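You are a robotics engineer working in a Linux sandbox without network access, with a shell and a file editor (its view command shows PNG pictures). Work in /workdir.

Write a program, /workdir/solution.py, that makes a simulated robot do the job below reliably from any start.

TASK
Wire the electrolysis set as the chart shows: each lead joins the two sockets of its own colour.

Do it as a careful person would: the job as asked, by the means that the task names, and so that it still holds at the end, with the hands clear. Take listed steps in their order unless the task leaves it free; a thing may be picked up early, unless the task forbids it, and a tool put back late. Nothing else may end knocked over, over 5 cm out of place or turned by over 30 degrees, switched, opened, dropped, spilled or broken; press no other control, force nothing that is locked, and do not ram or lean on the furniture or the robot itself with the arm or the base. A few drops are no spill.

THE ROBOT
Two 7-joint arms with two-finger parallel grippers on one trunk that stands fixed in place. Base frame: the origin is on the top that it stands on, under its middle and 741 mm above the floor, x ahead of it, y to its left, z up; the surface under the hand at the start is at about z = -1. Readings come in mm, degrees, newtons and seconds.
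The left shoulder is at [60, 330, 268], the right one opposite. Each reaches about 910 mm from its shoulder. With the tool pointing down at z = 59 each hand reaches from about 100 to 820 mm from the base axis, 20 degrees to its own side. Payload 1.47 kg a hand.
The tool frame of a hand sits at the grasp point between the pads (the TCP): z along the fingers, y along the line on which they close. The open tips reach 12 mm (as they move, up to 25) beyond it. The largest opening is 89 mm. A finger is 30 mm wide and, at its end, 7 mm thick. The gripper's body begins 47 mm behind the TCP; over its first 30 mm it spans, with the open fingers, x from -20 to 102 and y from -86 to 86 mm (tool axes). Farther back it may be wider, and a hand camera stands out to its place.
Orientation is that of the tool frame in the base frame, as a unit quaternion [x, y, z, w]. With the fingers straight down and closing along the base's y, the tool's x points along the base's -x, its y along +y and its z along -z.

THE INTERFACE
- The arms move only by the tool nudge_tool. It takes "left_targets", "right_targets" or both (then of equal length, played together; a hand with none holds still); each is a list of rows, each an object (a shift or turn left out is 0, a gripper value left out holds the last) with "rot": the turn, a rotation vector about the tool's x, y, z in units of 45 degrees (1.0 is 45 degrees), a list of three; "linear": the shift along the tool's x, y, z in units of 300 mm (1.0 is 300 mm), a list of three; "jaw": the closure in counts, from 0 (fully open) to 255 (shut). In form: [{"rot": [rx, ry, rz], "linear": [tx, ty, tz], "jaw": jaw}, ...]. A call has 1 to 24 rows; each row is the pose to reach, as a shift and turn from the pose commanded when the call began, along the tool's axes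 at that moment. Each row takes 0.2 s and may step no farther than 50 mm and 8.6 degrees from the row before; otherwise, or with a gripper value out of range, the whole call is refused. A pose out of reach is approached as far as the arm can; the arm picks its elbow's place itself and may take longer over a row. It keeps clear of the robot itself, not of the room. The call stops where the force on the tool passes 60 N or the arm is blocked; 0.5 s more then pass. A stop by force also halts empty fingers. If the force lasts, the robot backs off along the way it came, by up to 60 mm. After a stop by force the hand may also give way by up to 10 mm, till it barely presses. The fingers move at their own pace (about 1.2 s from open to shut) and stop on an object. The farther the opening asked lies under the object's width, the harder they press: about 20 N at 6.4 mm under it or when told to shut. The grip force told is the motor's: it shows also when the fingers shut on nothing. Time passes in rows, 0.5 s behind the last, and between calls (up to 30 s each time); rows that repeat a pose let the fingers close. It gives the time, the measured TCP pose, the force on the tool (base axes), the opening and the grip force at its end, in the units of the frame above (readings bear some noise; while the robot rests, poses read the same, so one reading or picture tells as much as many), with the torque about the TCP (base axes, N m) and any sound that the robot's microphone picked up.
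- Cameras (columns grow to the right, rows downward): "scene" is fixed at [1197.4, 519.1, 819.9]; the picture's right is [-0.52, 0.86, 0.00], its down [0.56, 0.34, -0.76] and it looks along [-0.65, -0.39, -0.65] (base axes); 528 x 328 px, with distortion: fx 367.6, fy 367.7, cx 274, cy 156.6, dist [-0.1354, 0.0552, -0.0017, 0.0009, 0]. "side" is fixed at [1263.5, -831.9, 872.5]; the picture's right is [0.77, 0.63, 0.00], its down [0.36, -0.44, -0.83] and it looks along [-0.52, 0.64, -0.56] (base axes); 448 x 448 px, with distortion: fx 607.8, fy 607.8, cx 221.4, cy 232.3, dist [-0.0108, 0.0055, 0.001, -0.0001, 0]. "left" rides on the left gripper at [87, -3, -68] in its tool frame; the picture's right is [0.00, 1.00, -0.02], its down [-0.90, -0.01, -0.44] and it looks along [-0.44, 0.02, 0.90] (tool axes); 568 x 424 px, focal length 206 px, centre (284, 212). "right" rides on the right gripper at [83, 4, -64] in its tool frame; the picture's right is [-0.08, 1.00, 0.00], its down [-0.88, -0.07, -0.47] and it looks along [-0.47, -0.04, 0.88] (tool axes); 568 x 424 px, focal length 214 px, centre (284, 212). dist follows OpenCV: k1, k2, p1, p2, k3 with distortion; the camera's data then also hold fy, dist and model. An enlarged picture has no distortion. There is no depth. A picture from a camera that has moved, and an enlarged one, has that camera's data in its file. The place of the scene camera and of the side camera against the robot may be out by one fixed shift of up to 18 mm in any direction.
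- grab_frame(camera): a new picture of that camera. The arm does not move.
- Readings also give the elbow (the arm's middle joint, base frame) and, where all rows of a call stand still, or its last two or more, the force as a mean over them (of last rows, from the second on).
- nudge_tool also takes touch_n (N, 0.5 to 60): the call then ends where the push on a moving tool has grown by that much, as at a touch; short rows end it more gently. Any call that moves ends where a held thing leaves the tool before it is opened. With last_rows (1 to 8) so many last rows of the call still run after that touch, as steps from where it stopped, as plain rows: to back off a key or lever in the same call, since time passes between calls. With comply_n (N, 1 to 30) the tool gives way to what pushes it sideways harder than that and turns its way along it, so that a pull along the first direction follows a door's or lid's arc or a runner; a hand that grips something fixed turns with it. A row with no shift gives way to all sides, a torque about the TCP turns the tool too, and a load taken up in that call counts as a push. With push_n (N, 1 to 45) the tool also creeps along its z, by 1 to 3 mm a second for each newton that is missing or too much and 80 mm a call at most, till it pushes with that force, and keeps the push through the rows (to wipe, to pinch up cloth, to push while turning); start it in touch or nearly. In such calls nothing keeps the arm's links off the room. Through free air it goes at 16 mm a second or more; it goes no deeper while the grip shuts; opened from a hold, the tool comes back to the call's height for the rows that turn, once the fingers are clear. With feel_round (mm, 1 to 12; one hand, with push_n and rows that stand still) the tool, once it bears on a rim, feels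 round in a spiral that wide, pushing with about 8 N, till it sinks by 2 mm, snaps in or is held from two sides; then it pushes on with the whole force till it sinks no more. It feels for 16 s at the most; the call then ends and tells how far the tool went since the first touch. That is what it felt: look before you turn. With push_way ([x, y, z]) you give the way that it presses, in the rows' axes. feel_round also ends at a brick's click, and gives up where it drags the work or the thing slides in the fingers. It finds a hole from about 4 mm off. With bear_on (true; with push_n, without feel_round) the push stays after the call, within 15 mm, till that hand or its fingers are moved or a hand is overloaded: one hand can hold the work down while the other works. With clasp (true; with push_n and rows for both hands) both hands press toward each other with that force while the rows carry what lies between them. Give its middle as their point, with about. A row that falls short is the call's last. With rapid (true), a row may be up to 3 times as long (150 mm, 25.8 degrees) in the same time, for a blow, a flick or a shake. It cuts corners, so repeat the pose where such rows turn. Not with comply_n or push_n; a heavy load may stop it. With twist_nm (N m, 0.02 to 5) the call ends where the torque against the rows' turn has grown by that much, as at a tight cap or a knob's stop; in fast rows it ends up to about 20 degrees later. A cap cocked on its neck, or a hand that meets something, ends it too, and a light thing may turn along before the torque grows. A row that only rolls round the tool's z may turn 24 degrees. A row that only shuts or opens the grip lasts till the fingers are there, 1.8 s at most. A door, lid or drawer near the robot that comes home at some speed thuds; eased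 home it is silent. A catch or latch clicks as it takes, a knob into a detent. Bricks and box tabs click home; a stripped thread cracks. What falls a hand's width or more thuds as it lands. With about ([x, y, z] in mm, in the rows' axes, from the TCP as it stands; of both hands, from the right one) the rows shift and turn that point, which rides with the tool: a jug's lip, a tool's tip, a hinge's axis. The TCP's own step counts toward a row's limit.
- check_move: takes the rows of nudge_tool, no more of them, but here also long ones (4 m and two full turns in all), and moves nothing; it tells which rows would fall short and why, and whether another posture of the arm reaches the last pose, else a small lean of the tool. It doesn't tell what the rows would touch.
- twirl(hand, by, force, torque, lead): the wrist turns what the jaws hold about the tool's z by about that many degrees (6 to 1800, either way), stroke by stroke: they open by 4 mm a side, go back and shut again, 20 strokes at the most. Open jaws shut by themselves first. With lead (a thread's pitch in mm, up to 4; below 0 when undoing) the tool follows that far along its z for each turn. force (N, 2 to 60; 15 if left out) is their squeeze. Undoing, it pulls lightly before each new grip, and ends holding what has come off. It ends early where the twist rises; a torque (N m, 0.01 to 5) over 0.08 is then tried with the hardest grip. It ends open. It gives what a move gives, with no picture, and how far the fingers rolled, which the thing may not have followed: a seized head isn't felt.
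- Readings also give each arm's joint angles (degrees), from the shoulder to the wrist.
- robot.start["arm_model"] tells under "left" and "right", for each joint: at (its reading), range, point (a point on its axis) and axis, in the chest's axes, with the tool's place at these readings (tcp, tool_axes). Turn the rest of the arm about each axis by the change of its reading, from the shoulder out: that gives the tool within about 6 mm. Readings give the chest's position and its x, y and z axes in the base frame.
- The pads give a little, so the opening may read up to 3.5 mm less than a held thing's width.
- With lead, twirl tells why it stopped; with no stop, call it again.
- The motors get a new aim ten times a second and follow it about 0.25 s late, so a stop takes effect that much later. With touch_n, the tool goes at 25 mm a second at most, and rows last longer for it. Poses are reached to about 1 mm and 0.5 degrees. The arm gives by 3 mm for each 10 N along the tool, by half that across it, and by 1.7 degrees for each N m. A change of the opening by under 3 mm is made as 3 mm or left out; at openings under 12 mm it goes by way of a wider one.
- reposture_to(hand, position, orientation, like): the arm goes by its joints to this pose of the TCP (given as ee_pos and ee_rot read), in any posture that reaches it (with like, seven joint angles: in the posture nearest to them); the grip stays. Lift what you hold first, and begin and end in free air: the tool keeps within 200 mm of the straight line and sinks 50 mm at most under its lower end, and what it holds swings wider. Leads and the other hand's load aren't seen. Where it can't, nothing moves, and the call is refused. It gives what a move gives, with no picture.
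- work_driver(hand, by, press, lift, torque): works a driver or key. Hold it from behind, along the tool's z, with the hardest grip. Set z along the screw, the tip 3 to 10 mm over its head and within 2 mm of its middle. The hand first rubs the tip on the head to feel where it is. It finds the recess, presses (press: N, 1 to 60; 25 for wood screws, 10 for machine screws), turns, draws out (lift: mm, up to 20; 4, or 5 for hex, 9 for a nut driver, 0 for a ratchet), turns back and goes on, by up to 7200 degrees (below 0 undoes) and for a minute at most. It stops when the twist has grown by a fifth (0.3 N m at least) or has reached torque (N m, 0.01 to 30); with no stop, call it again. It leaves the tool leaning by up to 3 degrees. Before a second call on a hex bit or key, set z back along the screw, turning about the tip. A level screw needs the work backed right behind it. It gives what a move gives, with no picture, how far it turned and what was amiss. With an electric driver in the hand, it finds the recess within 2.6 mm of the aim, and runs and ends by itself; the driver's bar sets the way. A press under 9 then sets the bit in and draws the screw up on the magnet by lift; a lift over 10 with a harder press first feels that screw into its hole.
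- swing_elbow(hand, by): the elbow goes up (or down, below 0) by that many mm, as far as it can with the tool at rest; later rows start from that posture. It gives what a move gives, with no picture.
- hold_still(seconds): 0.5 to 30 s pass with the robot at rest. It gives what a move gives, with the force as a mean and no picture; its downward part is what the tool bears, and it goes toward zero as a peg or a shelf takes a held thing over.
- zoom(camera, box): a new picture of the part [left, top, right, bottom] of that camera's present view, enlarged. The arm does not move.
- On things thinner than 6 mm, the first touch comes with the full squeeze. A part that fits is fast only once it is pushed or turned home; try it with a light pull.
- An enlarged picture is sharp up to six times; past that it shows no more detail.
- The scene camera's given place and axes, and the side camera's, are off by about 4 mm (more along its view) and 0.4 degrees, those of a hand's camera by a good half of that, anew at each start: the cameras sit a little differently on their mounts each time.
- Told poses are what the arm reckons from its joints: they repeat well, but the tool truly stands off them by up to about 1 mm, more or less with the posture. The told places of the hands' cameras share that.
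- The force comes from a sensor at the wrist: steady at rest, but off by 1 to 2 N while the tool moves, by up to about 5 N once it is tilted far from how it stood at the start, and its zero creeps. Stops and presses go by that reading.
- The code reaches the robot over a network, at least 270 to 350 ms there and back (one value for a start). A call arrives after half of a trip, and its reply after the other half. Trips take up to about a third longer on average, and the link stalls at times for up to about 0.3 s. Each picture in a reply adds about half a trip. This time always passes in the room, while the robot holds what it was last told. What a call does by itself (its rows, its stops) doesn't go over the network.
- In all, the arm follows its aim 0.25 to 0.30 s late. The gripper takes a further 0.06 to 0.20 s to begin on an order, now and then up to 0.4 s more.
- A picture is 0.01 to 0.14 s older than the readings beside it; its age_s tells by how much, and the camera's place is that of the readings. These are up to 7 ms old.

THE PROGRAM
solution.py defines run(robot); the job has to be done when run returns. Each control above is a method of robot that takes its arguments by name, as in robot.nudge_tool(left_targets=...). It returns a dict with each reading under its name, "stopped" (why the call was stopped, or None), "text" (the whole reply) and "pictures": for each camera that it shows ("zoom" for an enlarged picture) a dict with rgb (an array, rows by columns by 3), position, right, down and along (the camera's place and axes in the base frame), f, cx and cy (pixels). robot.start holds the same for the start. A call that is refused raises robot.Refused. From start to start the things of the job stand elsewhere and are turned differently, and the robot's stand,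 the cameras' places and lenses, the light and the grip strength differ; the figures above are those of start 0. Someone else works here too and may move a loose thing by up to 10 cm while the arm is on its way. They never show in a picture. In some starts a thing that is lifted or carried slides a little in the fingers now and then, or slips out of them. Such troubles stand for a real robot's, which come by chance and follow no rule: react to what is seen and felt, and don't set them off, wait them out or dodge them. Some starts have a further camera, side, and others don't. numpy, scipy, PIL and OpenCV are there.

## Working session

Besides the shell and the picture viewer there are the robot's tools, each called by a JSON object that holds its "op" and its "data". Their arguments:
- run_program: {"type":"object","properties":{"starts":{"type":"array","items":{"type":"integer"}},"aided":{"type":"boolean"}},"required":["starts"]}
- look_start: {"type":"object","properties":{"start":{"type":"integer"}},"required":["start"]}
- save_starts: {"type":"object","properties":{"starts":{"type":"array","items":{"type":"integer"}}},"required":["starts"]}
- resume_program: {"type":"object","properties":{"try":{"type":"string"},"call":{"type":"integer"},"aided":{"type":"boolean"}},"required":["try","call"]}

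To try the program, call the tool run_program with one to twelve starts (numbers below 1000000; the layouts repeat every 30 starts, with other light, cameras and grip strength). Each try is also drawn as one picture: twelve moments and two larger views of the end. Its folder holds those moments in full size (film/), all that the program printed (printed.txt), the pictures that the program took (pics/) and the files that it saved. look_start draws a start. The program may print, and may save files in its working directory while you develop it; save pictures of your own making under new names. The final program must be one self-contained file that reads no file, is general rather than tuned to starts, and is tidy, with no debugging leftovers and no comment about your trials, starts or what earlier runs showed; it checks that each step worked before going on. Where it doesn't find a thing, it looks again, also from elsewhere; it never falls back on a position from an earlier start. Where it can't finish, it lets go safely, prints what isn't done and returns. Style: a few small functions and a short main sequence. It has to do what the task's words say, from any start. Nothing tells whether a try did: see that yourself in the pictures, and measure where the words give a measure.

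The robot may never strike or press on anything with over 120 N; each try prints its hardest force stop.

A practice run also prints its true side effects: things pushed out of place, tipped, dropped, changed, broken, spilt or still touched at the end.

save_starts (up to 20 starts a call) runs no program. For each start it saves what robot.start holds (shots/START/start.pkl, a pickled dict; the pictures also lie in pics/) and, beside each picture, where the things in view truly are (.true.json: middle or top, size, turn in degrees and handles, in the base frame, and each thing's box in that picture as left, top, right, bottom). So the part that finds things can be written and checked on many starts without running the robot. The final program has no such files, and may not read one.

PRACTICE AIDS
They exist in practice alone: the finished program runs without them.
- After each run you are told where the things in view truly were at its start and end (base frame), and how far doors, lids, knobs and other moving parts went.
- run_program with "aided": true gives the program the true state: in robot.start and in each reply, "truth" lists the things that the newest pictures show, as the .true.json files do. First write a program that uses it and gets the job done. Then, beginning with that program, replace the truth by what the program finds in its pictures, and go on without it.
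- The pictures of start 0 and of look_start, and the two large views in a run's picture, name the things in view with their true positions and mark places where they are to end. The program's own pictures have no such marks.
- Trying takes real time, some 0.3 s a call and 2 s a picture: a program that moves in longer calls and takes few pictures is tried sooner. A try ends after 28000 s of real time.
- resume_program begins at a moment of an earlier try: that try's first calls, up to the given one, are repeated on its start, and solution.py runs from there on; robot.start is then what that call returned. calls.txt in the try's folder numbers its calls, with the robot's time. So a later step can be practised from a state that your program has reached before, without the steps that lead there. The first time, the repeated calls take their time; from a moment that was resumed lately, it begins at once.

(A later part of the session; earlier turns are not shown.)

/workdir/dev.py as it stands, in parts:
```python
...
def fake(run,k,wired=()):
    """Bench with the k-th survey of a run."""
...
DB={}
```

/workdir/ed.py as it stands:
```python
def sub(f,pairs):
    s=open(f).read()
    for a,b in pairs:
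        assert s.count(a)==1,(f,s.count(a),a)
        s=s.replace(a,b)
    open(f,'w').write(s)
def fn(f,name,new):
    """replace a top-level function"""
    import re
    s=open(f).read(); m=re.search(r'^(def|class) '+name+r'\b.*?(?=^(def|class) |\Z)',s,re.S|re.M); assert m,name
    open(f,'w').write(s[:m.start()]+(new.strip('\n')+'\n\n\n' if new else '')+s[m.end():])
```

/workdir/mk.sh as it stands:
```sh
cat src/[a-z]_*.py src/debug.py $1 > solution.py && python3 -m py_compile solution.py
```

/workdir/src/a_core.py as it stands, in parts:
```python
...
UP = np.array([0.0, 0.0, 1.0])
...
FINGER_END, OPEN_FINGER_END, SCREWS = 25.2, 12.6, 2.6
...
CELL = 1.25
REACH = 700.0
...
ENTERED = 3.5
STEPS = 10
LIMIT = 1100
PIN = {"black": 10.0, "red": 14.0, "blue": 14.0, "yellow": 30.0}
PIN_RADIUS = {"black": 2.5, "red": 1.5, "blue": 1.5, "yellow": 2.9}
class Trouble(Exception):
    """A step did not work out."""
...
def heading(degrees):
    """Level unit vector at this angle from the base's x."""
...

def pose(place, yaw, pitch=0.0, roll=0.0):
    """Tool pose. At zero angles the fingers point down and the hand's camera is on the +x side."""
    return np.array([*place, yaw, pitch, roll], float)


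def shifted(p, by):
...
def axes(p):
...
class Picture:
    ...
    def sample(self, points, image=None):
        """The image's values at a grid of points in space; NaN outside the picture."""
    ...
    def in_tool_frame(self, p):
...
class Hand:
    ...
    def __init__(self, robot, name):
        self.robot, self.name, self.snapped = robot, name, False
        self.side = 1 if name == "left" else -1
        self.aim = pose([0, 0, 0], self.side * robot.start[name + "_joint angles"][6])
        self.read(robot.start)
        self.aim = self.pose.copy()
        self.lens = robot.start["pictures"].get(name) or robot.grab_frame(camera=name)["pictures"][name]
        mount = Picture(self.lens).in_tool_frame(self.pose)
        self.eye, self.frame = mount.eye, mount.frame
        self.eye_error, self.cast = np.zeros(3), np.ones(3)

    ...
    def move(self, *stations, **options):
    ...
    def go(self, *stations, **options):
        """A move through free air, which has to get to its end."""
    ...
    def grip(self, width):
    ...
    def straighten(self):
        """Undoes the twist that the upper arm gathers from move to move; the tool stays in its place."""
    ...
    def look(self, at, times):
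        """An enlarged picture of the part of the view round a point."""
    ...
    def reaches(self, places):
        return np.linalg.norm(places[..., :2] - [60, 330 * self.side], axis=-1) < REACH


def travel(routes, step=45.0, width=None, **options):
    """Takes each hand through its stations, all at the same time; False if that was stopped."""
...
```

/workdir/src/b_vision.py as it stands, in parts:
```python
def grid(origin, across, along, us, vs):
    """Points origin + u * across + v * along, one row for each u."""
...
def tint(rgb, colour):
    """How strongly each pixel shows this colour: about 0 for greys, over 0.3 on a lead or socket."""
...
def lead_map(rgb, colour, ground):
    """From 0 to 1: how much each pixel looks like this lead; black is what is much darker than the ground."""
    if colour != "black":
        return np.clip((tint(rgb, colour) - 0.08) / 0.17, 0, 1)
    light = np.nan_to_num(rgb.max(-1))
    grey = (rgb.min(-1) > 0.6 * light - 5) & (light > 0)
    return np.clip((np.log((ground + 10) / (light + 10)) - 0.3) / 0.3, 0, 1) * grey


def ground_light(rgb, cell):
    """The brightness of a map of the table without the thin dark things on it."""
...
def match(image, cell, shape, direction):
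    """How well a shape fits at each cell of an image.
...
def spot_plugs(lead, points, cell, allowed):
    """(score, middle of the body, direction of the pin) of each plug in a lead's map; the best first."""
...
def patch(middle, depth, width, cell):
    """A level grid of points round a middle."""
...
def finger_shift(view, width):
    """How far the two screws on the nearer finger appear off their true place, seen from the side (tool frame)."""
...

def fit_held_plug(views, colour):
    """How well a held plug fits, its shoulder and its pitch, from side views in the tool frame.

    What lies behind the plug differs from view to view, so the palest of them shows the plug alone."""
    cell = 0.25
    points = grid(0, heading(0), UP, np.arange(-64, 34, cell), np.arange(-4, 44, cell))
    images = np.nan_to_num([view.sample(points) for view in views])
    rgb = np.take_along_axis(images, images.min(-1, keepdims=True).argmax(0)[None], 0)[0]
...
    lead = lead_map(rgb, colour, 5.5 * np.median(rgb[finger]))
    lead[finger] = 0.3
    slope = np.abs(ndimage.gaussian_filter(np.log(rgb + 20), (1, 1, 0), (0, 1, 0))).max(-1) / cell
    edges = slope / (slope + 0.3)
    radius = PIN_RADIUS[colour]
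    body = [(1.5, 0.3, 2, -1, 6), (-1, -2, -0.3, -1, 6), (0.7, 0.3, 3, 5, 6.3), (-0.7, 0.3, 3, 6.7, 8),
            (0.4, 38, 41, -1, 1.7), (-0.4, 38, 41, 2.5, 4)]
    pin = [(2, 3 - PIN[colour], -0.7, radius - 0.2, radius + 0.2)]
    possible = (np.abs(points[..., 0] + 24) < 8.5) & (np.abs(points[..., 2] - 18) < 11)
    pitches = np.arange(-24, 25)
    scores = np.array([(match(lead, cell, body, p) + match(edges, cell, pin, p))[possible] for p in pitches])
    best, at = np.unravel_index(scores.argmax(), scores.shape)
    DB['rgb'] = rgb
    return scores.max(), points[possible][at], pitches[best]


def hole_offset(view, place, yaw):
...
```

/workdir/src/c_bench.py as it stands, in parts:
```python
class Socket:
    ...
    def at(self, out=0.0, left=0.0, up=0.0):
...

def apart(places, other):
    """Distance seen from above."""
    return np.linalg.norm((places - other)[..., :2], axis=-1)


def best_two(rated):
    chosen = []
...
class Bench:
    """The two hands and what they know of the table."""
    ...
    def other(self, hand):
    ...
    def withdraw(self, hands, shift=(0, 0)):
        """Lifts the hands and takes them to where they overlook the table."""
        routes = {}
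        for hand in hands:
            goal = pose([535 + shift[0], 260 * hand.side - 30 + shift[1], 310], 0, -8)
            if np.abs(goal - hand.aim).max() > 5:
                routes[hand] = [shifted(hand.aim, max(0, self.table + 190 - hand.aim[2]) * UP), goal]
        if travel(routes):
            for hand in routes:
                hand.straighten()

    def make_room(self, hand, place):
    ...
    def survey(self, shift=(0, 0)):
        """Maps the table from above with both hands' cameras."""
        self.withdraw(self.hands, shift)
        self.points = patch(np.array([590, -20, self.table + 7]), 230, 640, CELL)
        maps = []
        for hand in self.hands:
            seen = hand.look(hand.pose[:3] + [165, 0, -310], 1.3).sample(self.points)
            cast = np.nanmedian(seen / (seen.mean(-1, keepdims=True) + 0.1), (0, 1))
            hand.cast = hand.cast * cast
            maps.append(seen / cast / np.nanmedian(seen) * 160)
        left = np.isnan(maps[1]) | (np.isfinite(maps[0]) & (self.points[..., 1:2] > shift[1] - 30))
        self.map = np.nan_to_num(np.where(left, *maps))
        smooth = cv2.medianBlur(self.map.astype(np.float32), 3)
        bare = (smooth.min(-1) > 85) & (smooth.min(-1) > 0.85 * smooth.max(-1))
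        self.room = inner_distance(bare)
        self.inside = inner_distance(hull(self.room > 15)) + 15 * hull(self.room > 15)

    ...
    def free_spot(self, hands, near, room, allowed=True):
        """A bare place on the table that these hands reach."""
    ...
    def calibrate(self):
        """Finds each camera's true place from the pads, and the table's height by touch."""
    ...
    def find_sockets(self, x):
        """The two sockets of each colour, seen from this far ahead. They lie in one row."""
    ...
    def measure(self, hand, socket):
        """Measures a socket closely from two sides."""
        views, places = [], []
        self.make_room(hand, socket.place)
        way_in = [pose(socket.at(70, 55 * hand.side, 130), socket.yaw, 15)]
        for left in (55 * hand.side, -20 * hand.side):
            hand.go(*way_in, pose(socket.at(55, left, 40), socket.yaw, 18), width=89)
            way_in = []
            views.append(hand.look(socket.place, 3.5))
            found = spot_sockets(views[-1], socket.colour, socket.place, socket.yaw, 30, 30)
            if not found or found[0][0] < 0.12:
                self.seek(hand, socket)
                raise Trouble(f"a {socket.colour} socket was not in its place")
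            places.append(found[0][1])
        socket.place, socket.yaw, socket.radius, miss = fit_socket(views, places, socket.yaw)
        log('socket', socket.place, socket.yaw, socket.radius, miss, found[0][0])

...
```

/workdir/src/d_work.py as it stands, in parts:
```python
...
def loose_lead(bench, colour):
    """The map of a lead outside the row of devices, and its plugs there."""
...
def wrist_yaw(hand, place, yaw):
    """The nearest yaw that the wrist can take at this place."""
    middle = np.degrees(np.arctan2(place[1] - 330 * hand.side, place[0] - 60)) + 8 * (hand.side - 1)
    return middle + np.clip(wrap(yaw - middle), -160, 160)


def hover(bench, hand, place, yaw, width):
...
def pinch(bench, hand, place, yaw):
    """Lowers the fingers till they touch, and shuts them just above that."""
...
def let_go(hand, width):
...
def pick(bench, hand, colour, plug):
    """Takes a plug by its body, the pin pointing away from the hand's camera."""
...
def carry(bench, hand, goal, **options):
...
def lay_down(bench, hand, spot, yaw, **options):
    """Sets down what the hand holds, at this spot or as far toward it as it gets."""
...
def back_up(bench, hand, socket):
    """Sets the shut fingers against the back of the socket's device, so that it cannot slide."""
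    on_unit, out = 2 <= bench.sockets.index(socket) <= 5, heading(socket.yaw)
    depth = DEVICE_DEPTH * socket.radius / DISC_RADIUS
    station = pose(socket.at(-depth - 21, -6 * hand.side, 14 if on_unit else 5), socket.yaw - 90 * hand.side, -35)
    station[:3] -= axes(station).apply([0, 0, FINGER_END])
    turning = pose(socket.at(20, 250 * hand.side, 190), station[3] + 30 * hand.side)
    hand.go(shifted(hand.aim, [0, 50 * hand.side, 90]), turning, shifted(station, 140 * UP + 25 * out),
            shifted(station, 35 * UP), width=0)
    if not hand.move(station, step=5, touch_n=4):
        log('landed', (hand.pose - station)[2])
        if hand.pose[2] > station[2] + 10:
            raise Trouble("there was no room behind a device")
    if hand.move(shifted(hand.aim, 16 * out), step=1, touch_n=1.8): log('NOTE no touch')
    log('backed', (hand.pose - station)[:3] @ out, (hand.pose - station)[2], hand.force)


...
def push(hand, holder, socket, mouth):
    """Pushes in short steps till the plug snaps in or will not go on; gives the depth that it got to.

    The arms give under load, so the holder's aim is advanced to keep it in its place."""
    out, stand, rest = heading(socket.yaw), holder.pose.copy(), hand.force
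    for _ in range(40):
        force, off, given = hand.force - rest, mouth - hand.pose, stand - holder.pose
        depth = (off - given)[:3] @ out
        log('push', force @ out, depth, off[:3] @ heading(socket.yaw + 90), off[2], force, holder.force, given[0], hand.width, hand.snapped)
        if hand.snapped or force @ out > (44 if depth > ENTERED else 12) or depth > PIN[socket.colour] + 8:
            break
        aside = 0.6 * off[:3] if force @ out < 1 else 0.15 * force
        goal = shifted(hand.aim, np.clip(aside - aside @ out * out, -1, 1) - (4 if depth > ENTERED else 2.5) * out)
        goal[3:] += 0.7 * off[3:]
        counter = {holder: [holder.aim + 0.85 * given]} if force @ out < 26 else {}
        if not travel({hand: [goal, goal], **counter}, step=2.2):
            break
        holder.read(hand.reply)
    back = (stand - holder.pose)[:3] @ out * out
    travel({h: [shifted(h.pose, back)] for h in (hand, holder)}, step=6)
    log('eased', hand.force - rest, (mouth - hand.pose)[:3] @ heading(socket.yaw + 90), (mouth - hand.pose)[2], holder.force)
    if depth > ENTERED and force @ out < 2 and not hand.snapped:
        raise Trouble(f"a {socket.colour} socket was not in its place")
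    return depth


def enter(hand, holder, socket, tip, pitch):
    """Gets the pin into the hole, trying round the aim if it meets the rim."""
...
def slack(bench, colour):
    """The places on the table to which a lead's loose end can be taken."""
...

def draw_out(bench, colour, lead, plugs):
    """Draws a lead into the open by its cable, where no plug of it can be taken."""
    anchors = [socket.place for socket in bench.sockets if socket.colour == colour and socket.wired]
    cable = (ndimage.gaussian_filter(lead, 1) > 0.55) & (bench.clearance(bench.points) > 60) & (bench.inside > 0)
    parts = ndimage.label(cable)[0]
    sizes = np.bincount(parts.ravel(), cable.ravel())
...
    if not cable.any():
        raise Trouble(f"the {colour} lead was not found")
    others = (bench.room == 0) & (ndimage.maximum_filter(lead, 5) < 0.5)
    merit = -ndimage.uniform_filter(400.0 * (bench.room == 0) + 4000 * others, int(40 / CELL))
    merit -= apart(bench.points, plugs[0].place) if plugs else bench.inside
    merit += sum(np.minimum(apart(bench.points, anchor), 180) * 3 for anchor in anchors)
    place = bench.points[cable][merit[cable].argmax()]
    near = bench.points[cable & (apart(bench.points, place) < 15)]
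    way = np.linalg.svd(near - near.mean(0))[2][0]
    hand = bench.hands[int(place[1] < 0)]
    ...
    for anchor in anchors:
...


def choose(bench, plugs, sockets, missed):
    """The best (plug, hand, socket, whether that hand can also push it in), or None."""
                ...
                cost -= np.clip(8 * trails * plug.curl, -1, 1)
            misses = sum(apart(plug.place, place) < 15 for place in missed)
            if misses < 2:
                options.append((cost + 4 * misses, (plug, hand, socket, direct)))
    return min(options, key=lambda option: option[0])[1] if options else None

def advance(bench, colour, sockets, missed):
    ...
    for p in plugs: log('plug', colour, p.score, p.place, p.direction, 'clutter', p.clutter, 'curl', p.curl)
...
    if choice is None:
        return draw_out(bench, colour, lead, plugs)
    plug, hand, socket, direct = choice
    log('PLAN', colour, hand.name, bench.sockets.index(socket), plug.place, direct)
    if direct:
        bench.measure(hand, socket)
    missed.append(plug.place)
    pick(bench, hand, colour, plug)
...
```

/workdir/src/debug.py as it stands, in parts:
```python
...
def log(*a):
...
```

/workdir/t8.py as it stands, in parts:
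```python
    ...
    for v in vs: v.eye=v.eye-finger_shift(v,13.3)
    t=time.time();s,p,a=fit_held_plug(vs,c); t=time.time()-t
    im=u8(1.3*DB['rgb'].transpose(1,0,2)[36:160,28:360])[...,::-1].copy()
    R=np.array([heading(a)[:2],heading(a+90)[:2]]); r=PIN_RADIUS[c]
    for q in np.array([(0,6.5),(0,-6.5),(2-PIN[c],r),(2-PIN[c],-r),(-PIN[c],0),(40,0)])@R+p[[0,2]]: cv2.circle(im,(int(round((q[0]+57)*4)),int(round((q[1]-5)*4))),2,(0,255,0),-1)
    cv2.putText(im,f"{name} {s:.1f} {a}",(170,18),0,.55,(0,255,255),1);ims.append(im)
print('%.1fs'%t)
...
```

```bash
cd /workdir && grep -h PULL runs/020_*/log.txt; cat > src/exp3.py <<'E'
def run(robot):
    bench = Bench(robot); L, R = bench.hands
    travel({hand: [pose([480, 300 * hand.side, 300], hand.aim[3])] for hand in bench.hands})
    bench.survey(); bench.calibrate(); bench.find_sockets(590); bench.survey()
    lead, plugs = loose_lead(bench, 'blue')
    plug = max(plugs[:2], key=lambda p: p.place[0])
    s = bench.sockets[2]; out = heading(s.yaw)
    st = pose([*s.at(60, -20)[:2], bench.table + FINGER_END + 1.5], s.yaw)
    pick(bench, R, 'blue', plug); R.move(shifted(R.aim, 18 * UP))
    L.go(shifted(st, 130 * UP), shifted(st, 20 * UP), width=0); L.move(st, step=4, touch_n=3)
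    L.move(shifted(st, -40 * out), step=2, touch_n=3); edge = L.pose.copy()
    f0, l0 = R.force, L.force
    for k in range(7):
        g = shifted(edge, -20 * out); L.move(g, g, step=5)
        log('PUSH', ((L.pose - edge)[:3] @ out).round(), (L.force - l0).round(), (R.force - f0).round())
        g = shifted(R.aim, 27 * heading(-35))
        L.move(shifted(edge, 15 * out)); R.move(g, g, step=5)
        log('PULL', R.pose[:2].round(), (R.force - f0).round(), (L.force - l0)[0].round(), R.width)
        if np.linalg.norm(R.force - f0) < 3: break
    L.move(shifted(L.aim, 100 * UP))
    R.move(shifted(R.aim, -15 * UP)); let_go(R, 89); bench.survey()
E
sh mk.sh src/exp3.py
```

```text
   60 PULL edge 31.56
   73 PULL [13, 16, 17, 17, 18, 18, 18, 18] -35.51
   58 PULL edge 22.11
   71 PULL [11, 15, 16, 17, 18, 17, 18, 18] -45.95
```

{"op": "run_program", "data": {"starts": [8,47,26], "aided": true}}

```text
start 8: the program ran to its end; ended at 114 s after 54 calls; force stops 0; side effects: none; picture: runs/021_start8/film.png
truly, at the start (base frame, mm): red lead middle [715.0, 179.0, -6.0]; red plug middle [673.0, 83.0, -2.0], turned 152.0 degrees; red plug middle [640.0, 106.0, -2.0], turned -36.0 degrees; yellow lead middle [650.0, -305.0, -5.0]; yellow plug middle [673.0, -433.0, -2.0], turned -73.0 degrees; yellow plug middle [595.0, -397.0, -2.0], turned -20.0 degrees; blue lead middle [486.0, -334.0, -5.0]; blue plug middle [549.0, -420.0, -2.0], turned -155.0 degrees; blue plug middle [512.0, -438.0, -2.0], turned -147.0 degrees; black lead middle [665.0, 256.0, -5.0]; black plug middle [624.0, 167.0, -2.0], turned 159.0 degrees; black plug middle [596.0, 176.0, -2.0], turned -137.0 degrees; battery block middle [419.0, -167.0, 34.0], turned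 82.0 degrees; foot switch middle [405.0, -269.0, 35.0], turned 83.0 degrees; electrolysis unit middle [440.0, -11.0, 44.0], turned 83.0 degrees; electrolysis board middle [446.0, -12.0, -3.0], turned 83.0 degrees
truly, at the end (base frame, mm): red lead middle [715.0, 179.0, -6.0]; red plug middle [673.0, 83.0, -2.0], turned 152.0 degrees; red plug middle [640.0, 106.0, -2.0], turned -36.0 degrees; yellow lead middle [650.0, -305.0, -5.0]; yellow plug middle [673.0, -433.0, -2.0], turned -109.0 degrees; yellow plug middle [595.0, -398.0, -2.0], turned -178.0 degrees; blue lead middle [562.0, -369.0, 0.0]; blue plug middle [636.0, -482.0, -1.0], turned -176.0 degrees; blue plug middle [515.0, -457.0, -2.0], turned 176.0 degrees; black lead middle [665.0, 256.0, -5.0]; black plug middle [624.0, 167.0, -2.0], turned 159.0 degrees; black plug middle [596.0, 176.0, -2.0], turned -137.0 degrees; needle dock middle [468.0, 244.0, 59.0], turned 81.0 degrees; hand electrode middle [451.0, 144.0, 37.0], turned 80.0 degrees; foot switch middle [379.0, -267.0, 32.0], turned 80.0 degrees; battery block middle [397.0, -166.0, 32.0], turned 80.0 degrees

start 47: the program ran to its end; ended at 129 s after 62 calls; force stops 0; side effects: none; picture: runs/021_start47/film.png
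truly, at the start (base frame, mm): red lead middle [624.0, 236.0, -5.0]; red plug middle [687.0, 145.0, -2.0], turned -155.0 degrees; red plug middle [607.0, 123.0, -2.0], turned 6.0 degrees; yellow lead middle [783.0, -253.0, -12.0]; yellow plug middle [754.0, -353.0, 0.0], turned 159.0 degrees; yellow plug middle [710.0, -347.0, -2.0], turned 151.0 degrees; blue lead middle [567.0, -290.0, -5.0]; blue plug middle [624.0, -381.0, -2.0], turned -155.0 degrees; blue plug middle [587.0, -396.0, -2.0], turned -158.0 degrees; black lead middle [597.0, 347.0, -5.0]; black plug middle [666.0, 256.0, -2.0], turned -159.0 degrees; black plug middle [531.0, 239.0, -2.0], turned -26.0 degrees; hand electrode middle [440.0, 155.0, 38.0], turned 99.0 degrees; needle dock middle [422.0, 261.0, 60.0], turned 99.0 degrees; electrolysis unit middle [466.0, -9.0, 44.0], turned 99.0 degrees; wiring chart middle [232.0, 1.0, 123.0], turned 84.0 degrees
truly, at the end (base frame, mm): red lead middle [624.0, 236.0, -5.0]; red plug middle [687.0, 145.0, -2.0], turned -155.0 degrees; red plug middle [607.0, 123.0, -2.0], turned 6.0 degrees; yellow lead middle [783.0, -253.0, -12.0]; yellow plug middle [754.0, -353.0, 0.0], turned 159.0 degrees; yellow plug middle [710.0, -347.0, -2.0], turned 151.0 degrees; blue lead middle [627.0, -376.0, -5.0]; blue plug middle [763.0, -482.0, -2.0], turned -126.0 degrees; blue plug middle [587.0, -401.0, -2.0], turned -154.0 degrees; black lead middle [597.0, 347.0, -5.0]; black plug middle [666.0, 256.0, -2.0], turned -159.0 degrees; black plug middle [531.0, 239.0, -2.0], turned -26.0 degrees; electrolysis unit middle [454.0, -11.0, 44.0], turned 99.0 degrees; battery block middle [473.0, -175.0, 33.0], turned 98.0 degrees; electrolysis board middle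 [462.0, -9.0, -3.0], turned 99.0 degrees; foot switch middle [492.0, -279.0, 34.0], turned 97.0 degrees

start 26: the program ran to its end; ended at 128 s after 62 calls; force stops 0; side effects: none; picture: runs/021_start26/film.png
truly, at the start (base frame, mm): red lead middle [545.0, 254.0, -1.0]; red plug middle [602.0, 167.0, 2.0], turned -154.0 degrees; red plug middle [566.0, 147.0, 2.0], turned 25.0 degrees; yellow lead middle [663.0, -237.0, -1.0]; yellow plug middle [676.0, -345.0, 2.0], turned -15.0 degrees; yellow plug middle [581.0, -340.0, 2.0], turned -34.0 degrees; blue lead middle [473.0, -264.0, -2.0]; blue plug middle [530.0, -355.0, 2.0], turned -162.0 degrees; blue plug middle [489.0, -371.0, 2.0], turned 12.0 degrees; black lead middle [552.0, 305.0, 0.0]; black plug middle [606.0, 216.0, 2.0], turned -174.0 degrees; black plug middle [502.0, 192.0, 2.0], turned 164.0 degrees; battery block middle [405.0, -149.0, 39.0], turned 95.0 degrees; foot switch middle [416.0, -257.0, 40.0], turned 95.0 degrees; hand electrode middle [381.0, 185.0, 43.0], turned 95.0 degrees; needle dock middle [372.0, 293.0, 65.0], turned 95.0 degrees
truly, at the end (base frame, mm): red lead middle [545.0, 254.0, -1.0]; red plug middle [602.0, 167.0, 2.0], turned -154.0 degrees; red plug middle [566.0, 147.0, 2.0], turned 25.0 degrees; yellow lead middle [658.0, -235.0, -1.0]; yellow plug middle [676.0, -347.0, 2.0], turned -10.0 degrees; yellow plug middle [584.0, -340.0, 2.0], turned -30.0 degrees; blue lead middle [533.0, -352.0, -1.0]; blue plug middle [675.0, -455.0, 2.0], turned -127.0 degrees; blue plug middle [473.0, -382.0, 2.0], turned 18.0 degrees; black lead middle [552.0, 305.0, 0.0]; black plug middle [606.0, 216.0, 2.0], turned -174.0 degrees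; black plug middle [502.0, 192.0, 2.0], turned 164.0 degrees; foot switch middle [398.0, -257.0, 38.0], turned 94.0 degrees; hand electrode middle [372.0, 186.0, 43.0], turned 94.0 degrees; needle dock middle [365.0, 294.0, 66.0], turned 94.0 degrees; battery block middle [389.0, -148.0, 38.0], turned 94.0 degrees
```

```bash
cd /workdir && for s in 8 47 26; do echo == $s; grep -hE "PULL|PUSH|>>" runs/021_start$s/log.txt | tr -s ' ' | cut -d' ' -f3- | sed 's/\.0\b//g; s/\. / /g; s/\.\]/]/g' | cut -c1-70 | paste - -; done; python3 mp.py 3 021_start8:130:-620,-150 021_start47:130:-620,-150 021_start26:130:-620,-150
```

```text
== 8
PUSH -9 [ 18 -11 -6] [0 0 0]	PULL [ 559 -414] [-10 14 -2] 0 12.8
PUSH -10 [16 -7 -0] [-10 14 -2]	PULL [ 584 -436] [-6 6 -0] 0 12.8
PUSH -15 [ 8 -3 -1] [-6 6 -0]	PULL [ 606 -452] [-8 6 -1] -0 12.8
PUSH -15 [ 7 -3 -1] [-8 6 -1]	PULL [ 631 -473] [ 1 -1 0] 0 12.8
== 47
PUSH -5 [18 0 0] [0 0 0]	PULL [ 637 -379] [-5 8 -1] -1 12.9
PUSH -6 [18 -2 -0] [-5 8 -1]	PULL [ 659 -397] [-6 6 -1] 0 12.9
PUSH -8 [16 -1 0] [-6 6 -1]	PULL [ 681 -413] [-6 5 -1] -1 12.9
PUSH -8 [16 -2 0] [-6 5 -1]	PULL [ 703 -429] [-6 5 -0] -1 12.9
PUSH -9 [14 -1 -0] [-6 5 -0]	PULL [ 725 -445] [-7 5 -1] -1 12.9
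PUSH -10 [13 0 -0] [-7 5 -1]	PULL [ 746 -460] [-9 6 -0] -1 13.3
PUSH -11 [12 -1 0] [-9 6 -0]	PULL [ 766 -475] [-12 8 -1] -1 13.3
>> [ 766 -475 30 109 -1 0] aim [ 774 -481 21 108 0 0] right hand out o	>> [ 767 -480 94 108 0 -0] aim [ 535 -290 310 0 -8 0] right hand out o
== 26
PUSH -5 [22 -4 -6] [0 0 0]	PULL [ 544 -352] [-6 10 -1] -1 13.3
PUSH -8 [18 -2 -1] [-6 10 -1]	PULL [ 564 -366] [-9 11 -1] -1 13.3
PUSH -9 [14 -3 -4] [-9 11 -1]	PULL [ 589 -387] [-6 4 -0] -1 13.3
PUSH -11 [12 -2 -1] [-6 4 -0]	PULL [ 611 -403] [-6 3 0] -1 13.3
PUSH -12 [10 -1 -1] [-6 3 0]	PULL [ 633 -417] [-8 4 0] -1 13.3
PUSH -13 [ 9 -1 -2] [-8 4 0]	PULL [ 654 -432] [-9 4 0] -1 13.3
PUSH -14 [ 8 -2 -1] [-9 4 0]	PULL [ 675 -446] [-12 6 0] -0 13.3
```

View /workdir/v/g.jpg

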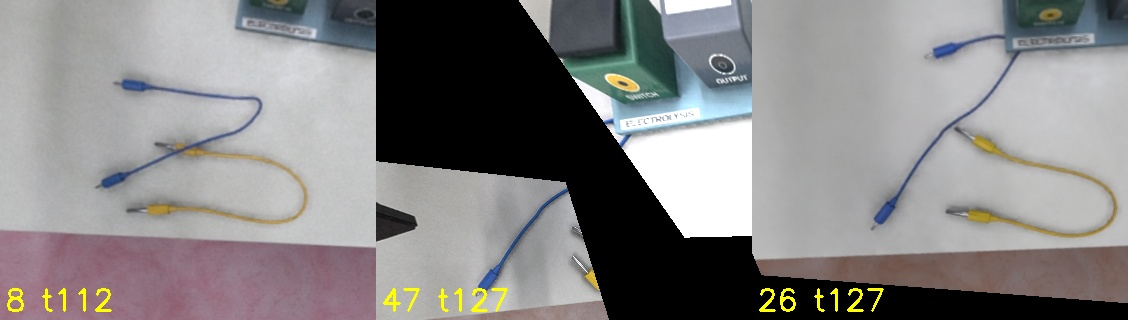

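```bash
cd /workdir && python3 - <<'E'
from ed import *
sub('src/a_core.py',[('''        return np.linalg.norm(places[..., :2] - [60, 330 * self.side], axis=-1) < REACH
''','''        return apart(places, self.shoulder) < REACH

    def within(self, p, reach):
        """The pose, drawn toward the shoulder if it lies farther from it than this."""
        outward = (p[:3] - self.shoulder) * [1, 1, 0]
        return shifted(p, outward * min(0, reach / np.linalg.norm(outward) - 1))
'''),
('''        self.side = 1 if name == "left" else -1
''','''        self.side = 1 if name == "left" else -1
        self.shoulder = np.array([60.0, 330.0 * self.side, 268.0])
'''),
('''def pose(place''','''def apart(places, other):
    """Distance seen from above."""
    return np.linalg.norm((places - other)[..., :2], axis=-1)


def pose(place'''),
('STEPS = 10\nLIMIT = 1100','STEPS = 8\nLIMIT = 1200')])
fn('src/c_bench.py','apart','')
sub('src/c_bench.py',[('''        routes = {}
        for hand in hands:
            goal = pose([535 + shift[0], 260 * hand.side - 30 + shift[1], 310], 0, -8)
            if np.abs(goal - hand.aim).max() > 5:
                routes[hand] = [shifted(hand.aim, max(0, self.table + 190 - hand.aim[2]) * UP), goal]
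        if travel(routes):
            for hand in routes:
                hand.straighten()
''','''        goals = {h: [pose([535 + shift[0], 260 * h.side - 30 + shift[1], 310], 0, -8)] for h in hands}
        travel({h: [h.within(shifted(h.aim, (190 - h.aim[2]) * UP), REACH - 25)] for h in hands if h.aim[2] < 180})
        if travel(goals, width=89):
            for hand in hands:
                hand.straighten()
'''),
('''        maps = []
        for hand in self.hands:
            seen = hand.look(hand.pose[:3] + [165, 0, -310], 1.3).sample(self.points)
''','''        self.views, maps = [], []
        for hand in self.hands:
            self.views.append(hand.look(hand.pose[:3] + [165, 0, -310], 1.3))
            seen = self.views[-1].sample(self.points)
'''),
('''        self.points = patch(''','''        if min(hand.pose[2] for hand in self.hands) < 290:
            raise Trouble("a hand did not get to where it overlooks the table")
        self.points = patch('''),
('''        way_in = [pose(socket.at(70, 55 * hand.side, 130), socket.yaw, 15)]
        for left in (55 * hand.side, -20 * hand.side):
            hand.go(*way_in, pose(socket.at(55, left, 40), socket.yaw, 18), width=89)
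''','''        way_in = [pose(socket.at(70, 50 * hand.side, 130), socket.yaw, 15)]
        for left in (50 * hand.side, -50 * hand.side):
            hand.go(*way_in, pose(socket.at(60, left, 50), socket.yaw, 18), width=0)
''')])
sub('src/b_vision.py',[('''    light = np.nan_to_num(rgb.max(-1))
    grey = (rgb.min(-1) > 0.6 * light - 5) & (light > 0)
''','''    light, smooth = np.nan_to_num(rgb.max(-1)), ndimage.gaussian_filter(np.nan_to_num(rgb), (1, 1, 0))
    grey = np.all([tint(smooth, other) < 0.17 for other in ("red", "yellow", "blue")], 0) & (light > 0)
''')])
fn('src/b_vision.py','fit_held_plug','''
def fit_held_plug(views, colour):
    """How well a held plug fits, its shoulder, its pitch and how much of its pin has a cable lying on it.

    The views are from the side, in the tool frame. What lies behind the plug differs from one to the next,
    so the palest of them shows the plug alone."""
    cell, radius, pitches = 0.25, PIN_RADIUS[colour], np.arange(-24, 25)
    points = grid(0, heading(0), UP, np.arange(-64, 34, cell), np.arange(-4, 44, cell))
    images = np.nan_to_num([view.sample(points) for view in views])
    rgb = np.take_along_axis(images, images.min(-1, keepdims=True).argmax(0)[None], 0)[0]
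    finger = (np.abs(points[..., 0]) < 16.5) & (points[..., 2] < FINGER_END + 2)
    leads = {c: np.where(finger, 0.3, lead_map(rgb, c, 5.5 * np.median(rgb[finger]))) for c in PIN}
    slope = np.abs(ndimage.gaussian_filter(np.log(rgb + 20), (1, 1, 0), (0, 1, 0))).max(-1) / cell
    body = [(1.5, 0.3, 2, -1, 6), (-1, -2, -0.3, -1, 6), (0.7, 0.3, 3, 5, 6.3), (-0.7, 0.3, 3, 6.7, 8),
            (0.4, 38, 41, -1, 1.7), (-0.4, 38, 41, 2.5, 4)]
    pin = [(2, 3 - PIN[colour], -0.7, radius - 0.2, radius + 0.2)]
    scores = np.array([match(leads[colour], cell, body, p) + match(slope / (slope + 0.3), cell, pin, p) for p in pitches])
    scores *= (np.abs(points[..., 0] + 24) < 8.5) & (np.abs(points[..., 2] - 18) < 11)
    best, *at = np.unravel_index(scores.argmax(), scores.shape)
    shoulder, pitch = points[tuple(at)], pitches[best]
    behind, below = ((points - shoulder) @ heading(pitch + turn)[[0, 2, 1]] for turn in (0, 90))
    on_pin = (behind > 2 - PIN[colour]) & (behind < -1) & (np.abs(below + radius + 1.8) < 1.2)
    DB['rgb'] = rgb
    return scores.max(), shoulder, pitch, np.sum(np.max(list(leads.values()), 0)[on_pin] > 0.7) * cell ** 2 / 2.4
''')
W='src/d_work.py'
sub(W,[('np.arctan2(place[1] - 330 * hand.side, place[0] - 60)','np.arctan2(*(place - hand.shoulder)[1::-1])')])
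fn(W,'pick','''
def look_down(hand, colour, place):
    """A close map of a lead round a place on the table, with its points."""
    points = patch(place, 70, 70, 0.5)
    rgb = hand.look(place, 3).sample(points)
    return lead_map(rgb, colour, ground_light(rgb, 0.5)), points


def pick(bench, hand, colour, plug):
    """Takes a plug by its body, the pin pointing away from the hand's camera."""
    hover(bench, hand, plug.place, plug.direction + 180, 22)
    lead, points = look_down(hand, colour, plug.place)
    found = spot_plugs(lead, points, 0.5, apart(points, plug.place) < 15)
    if not found:
        raise Trouble(f"the {colour} plug was not in its place")
    log('fine', *found[0])
    _, place, direction = found[0]
    pinch(bench, hand, place - 10.5 * heading(direction), direction + 180)
    if hand.width > 15.5:
        hand.grip(22)
        hand.move(shifted(hand.aim, 3.5 * UP))
        hand.grip(0)
    if not 11.5 < hand.width < 15.5:
        let_go(hand, 34)
        raise Trouble(f"the {colour} plug could not be gripped")


def pinned(bench, lead, plugs):
    """Whether both ends of a lead run up to the board, so that its bend may lie under it."""
    clearance = bench.clearance(bench.points)
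    parts = ndimage.label(ndimage.binary_dilation((lead > 0.5) & (clearance > 42), iterations=4))[0]
    ends = {parts.flat[apart(bench.points, plug.place).argmin()] for plug in plugs[:2]} - {0}
    return len(ends) == 2 and all(clearance[parts == end].min() < 42 for end in ends)


def work_free(hand, direction):
    """Pulls a lead out from under the board in short steps, till it is slack."""
    hand.move(shifted(hand.aim, 18 * UP))
    rest = hand.force
    for step in range(13):
        goal = hand.within(shifted(hand.aim, 25 * heading(0.7 * direction)), REACH)
        hand.move(goal, goal, step=5)
        pull = np.linalg.norm(hand.force - rest)
        log('NOTE', round(pull))
        if step and pull < 2.5 or pull > 26:
            break
    if pull > 2.5 or hand.width < 11.5:
        hand.move(shifted(hand.aim, -20 * heading(direction) - 16 * UP), step=5)
        let_go(hand, 89)
        raise Trouble("a lead did not come out from under the board")
''')
fn(W,'inspect','''
def side_views(hand, viewer):
    """Pictures of the held plug at three heights, in its hand's tool frame."""
    views = []
    for lift in (0, 12, 12):
        if lift:
            hand.move(shifted(hand.aim, lift * (UP + 0.4 * heading(hand.aim[3]))))
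        views.append(viewer.look(hand.pose[:3] + axes(hand.pose).apply([-15, 0, 15]), 6).in_tool_frame(hand.pose))
        views[-1].eye -= finger_shift(views[-1], hand.width)
    return views


def inspect(hand, viewer, colour):
    """The held plug's tip in the tool frame and its pitch. A cable that hangs on the pin is tipped off."""
    rest, aside = hand.aim.copy(), np.array([0, viewer.side, 0])
    spot = rest[:3] + 190 * heading(rest[3] + 90 * viewer.side) + 10 * UP
    while not viewer.reaches(spot + 45 * aside) and apart(spot, rest[:3]) < 400:
        spot += 10 * heading(rest[3] + 90 * viewer.side)
    station = pose(spot, rest[3] + 90 * viewer.side, 20)
    viewer.go(shifted(station, 50 * aside + 90 * UP), station, width=70)
    score, shoulder, pitch, covered = fit_held_plug(side_views(hand, viewer), colour)
    if covered > 1.5 and score > 2.4:
        log('NOTE covered', covered)
        hand.go(pose(hand.aim[:3] + 15 * heading(rest[3]), rest[3], -55), rest)
        score, shoulder, pitch, covered = fit_held_plug(side_views(hand, viewer), colour)
    log('held', covered, score, shoulder, pitch)
    if not (score > 2.4 and -30 < shoulder[0] < -17.8 and shoulder[2] < 26 and -14 <= pitch <= 6):
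        raise Trouble(f"the {colour} plug sat badly in the fingers")
    return shoulder - PIN[colour] * heading(pitch)[[0, 2, 1]], max(-pitch, -3)
''')
sub(W,[('''step=1, touch_n=1.8): log('NOTE no touch')
''','''step=1, touch_n=1.8):
        raise Trouble("a device was not in its place")
'''),
('PIN[socket.colour] + 8','PIN[socket.colour] + 1.5'),
('''    if depth > ENTERED and force @ out < 2 and not hand.snapped:
        raise Trouble(f"a {socket.colour} socket was not in its place")
''','')])
fn(W,'plug_in','''
def press_home(hand, holder, socket, mouth):
    """Pushes from behind on a plug that slides in the fingers before it is home."""
    out = heading(socket.yaw)
    hand.grip(20)
    hand.move(shifted(hand.aim, ((mouth - hand.pose)[:3] @ out + 27 - PIN[socket.colour]) * out), step=8)
    hand.grip(0)
    log('NOTE boot', hand.width)
    if hand.width > 5:
        push(hand, holder, socket, shifted(hand.pose, (PIN[socket.colour] - 7) * out))


def plug_in(bench, hand, socket):
    holder = bench.other(hand)
    waiting = pose(socket.at(100, 0, 45), socket.yaw, 10)
    carry(bench, hand, waiting)
    try:
        tip, pitch = inspect(hand, holder, socket.colour)
        back_up(bench, holder, socket)
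        hand.snapped = False
        mouth = enter(hand, holder, socket, tip, pitch)
        if not hand.snapped:
            press_home(hand, holder, socket, mouth)
        socket.wired, socket.home = hand.snapped or hand.width > 5, hand.snapped
        let_go(hand, 22)
    finally:
        travel({hand: [waiting], holder: [shifted(holder.aim, -5 * heading(socket.yaw))]}, step=25)
        if not socket.wired:
            bench.withdraw([holder])
''')
fn(W,'draw_out','''
def cable_grasp(bench, lead, plugs, anchors):
    """A free stretch of a lead's cable near its loose plug: its place and its direction."""
    cable = (ndimage.gaussian_filter(lead, 1) > 0.55) & (bench.clearance(bench.points) > 60) & (bench.inside > 0)
    parts = ndimage.label(cable, np.ones((3, 3)))[0]
    sizes = np.bincount(parts.ravel(), cable.ravel())
    cable &= (sizes[parts] > 0.3 * sizes.max()) & np.any([hand.reaches(bench.points) for hand in bench.hands], 0)
    for plug in plugs:
        cable &= apart(bench.points, plug.place) > 42
    if not cable.any():
        raise Trouble("a lead was not found")
    others = (bench.room == 0) & (ndimage.maximum_filter(lead, 5) < 0.5)
    merit = -ndimage.uniform_filter(800.0 * (bench.room == 0) + 2000 * others, int(44 / CELL))
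    merit -= apart(bench.points, plugs[0].place) if plugs else bench.inside
    merit += sum(np.minimum(apart(bench.points, anchor), 130) * 3 for anchor in anchors)
    place = bench.points[cable][merit[cable].argmax()]
    near = bench.points[cable & (apart(bench.points, place) < 18)]
    way = np.linalg.svd(near - near.mean(0))[2][0]
    return place, np.degrees(np.arctan(way[1] / (way[0] + 1e-9)))


def draw_out(bench, colour, lead, plugs):
    """Draws a lead into the open by its cable, where no plug of it can be taken."""
    anchors = [socket.place for socket in bench.sockets if socket.colour == colour and socket.wired]
    place, yaw = cable_grasp(bench, lead, plugs, anchors)
    hand = min(bench.hands, key=lambda h: (not h.reaches(place), apart(np.mean([place, *anchors], 0), h.shoulder)))
    allowed = slack(bench, colour) & (apart(bench.points, place) > 80)
    for anchor in anchors:
        allowed &= apart(bench.points, anchor) < max(apart(place, anchor), 170)
    log('DRAW', colour, hand.name, place, yaw)
    hover(bench, hand, place, yaw, 30)
    close, points = look_down(hand, colour, place)
    place = points.reshape(-1, 3)[np.argmax(ndimage.gaussian_filter(close, 3) - apart(points, place) / 35)]
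    pinch(bench, hand, place, yaw)
    if hand.width < 1:
        let_go(hand, 34)
        raise Trouble(f"the {colour} cable could not be gripped")
    lay_down(bench, hand, bench.free_spot([hand], place, 75, allowed), hand.aim[3], touch_n=3)
''')
sub(W,[('''            misses = sum(apart(plug.place, place) < 15 for place in missed)
            if misses < 2:
                options.append((cost + 4 * misses, (plug, hand, socket, direct)))
''','''            options.append((cost, (plug, hand, socket, direct)))
'''),('def choose(bench, plugs, sockets, missed)','def choose(bench, plugs, sockets)'),
('''    choice = choose(bench, plugs, sockets, missed)
    if choice is None:
        return draw_out(bench, colour, lead, plugs)
''','''    caught = len(sockets) == 2 and pinned(bench, lead, plugs)
    if caught:
        plugs = [max(plugs[:2], key=lambda plug: plug.place[0])]
    choice = choose(bench, [p for p in plugs if all(apart(p.place, place) > 12 for place in missed)], sockets)
    if choice is None:
        missed.clear()
        return draw_out(bench, colour, lead, plugs)
'''),
('''    try:
        if direct:
''','''    try:
        if caught:
            work_free(hand, plug.direction)
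        if direct:
'''),
('''    bench.survey()
    print(''','''    bench.survey()
    log('NOTE plugged', *[round(float(plugged(bench, s)), 1) for s in bench.sockets])
    print('''),
('''def run(robot):''','''def plugged(bench, socket):
    """From 0 to 1: how much of a plug the survey's pictures show in this socket."""
    points, seen = patch(socket.at(16), 7, 3, 0.5), []
    for view in bench.views:
        seen.append(lead_map(view.sample(points), socket.colour, np.median(view.rgb)).mean())
    return max(seen)


def run(robot):''')])
E
sh mk.sh; sed -i 's/s,p,a=fit_held_plug(vs,c)/s,p,a,cov=fit_held_plug(vs,c)/; s/{s:.1f} {a}"/{s:.1f} {a} {cov:.0f}"/; s/^    R=np.array/    print(name,round(cov,1),end="; "); R=np.array/' t8.py; python3 t8.py -3 017_start2 017_start13 017_start8; python3 - <<'E'
from dev import *
for r,k in (('021_start8',1),('021_start47',1),('021_start26',1),('017_start2',1),('015_start0',1),('017_start13',1),('017_start13',2),('015_start4',1),('015_start3',1)):
    b=fake(r,k); o=[]
    for c in PIN:
        lead,pl=loose_lead(b,c); o.append((c[:3],[round(float(p.score),2) for p in pl],'PIN' if pinned(b,lead,pl) else ''))
    print(r,*o)
E
```

```text
2:13 0.0; 2:37 0.0; 2:46 0.0; 2:55 0.0; 2:67 0.0; 2:76 0.0; 2:90 0.0; 2:102 0.0; 13:13 0.0; 13:22 0.0; 13:30 0.0; 13:39 0.0; 13:60 3.0; 13:71 0.0; 13:79 0.0; 13:87 0.0; 13:106 0.0; 13:119 0.0; 13:148 0.0; 13:161 0.0; 8:16 0.0; 8:25 0.0; 8:34 0.0; 8:43 0.0; 1.0s
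021_start8 ('bla', [0.88, 0.87], '') ('red', [0.88, 0.87], '') ('blu', [0.82, 0.81], '') ('yel', [0.88, 0.87], '')
021_start47 ('bla', [0.85, 0.75], '') ('red', [0.9, 0.88], '') ('blu', [0.88, 0.87], 'PIN') ('yel', [0.94, 0.91], '')
021_start26 ('bla', [0.88, 0.85], '') ('red', [0.9, 0.88], '') ('blu', [0.9, 0.88], 'PIN') ('yel', [0.89, 0.88], '')
017_start2 ('bla', [0.88, 0.85], '') ('red', [0.92, 0.77], '') ('blu', [0.86, 0.84], 'PIN') ('yel', [0.93, 0.92], '')
015_start0 ('bla', [0.9, 0.9], '') ('red', [0.88, 0.88], '') ('blu', [0.86, 0.84], 'PIN') ('yel', [0.89, 0.87], '')
017_start13 ('bla', [0.8, 0.76, 0.53], '') ('red', [0.88, 0.76], '') ('blu', [0.82, 0.78], '') ('yel', [0.84, 0.84], '')
017_start13 ('bla', [0.7, 0.64, 0.54], '') ('red', [0.82, 0.81], '') ('blu', [0.84, 0.8], '') ('yel', [0.85, 0.83], '')
015_start4 ('bla', [0.87, 0.84], '') ('red', [0.88, 0.87], '') ('blu', [0.85, 0.84], '') ('yel', [0.94, 0.71], '')
015_start3 ('bla', [0.85, 0.85], '') ('red', [0.9, 0.86], '') ('blu', [0.87, 0.86], 'PIN') ('yel', [0.89, 0.87], '')
```

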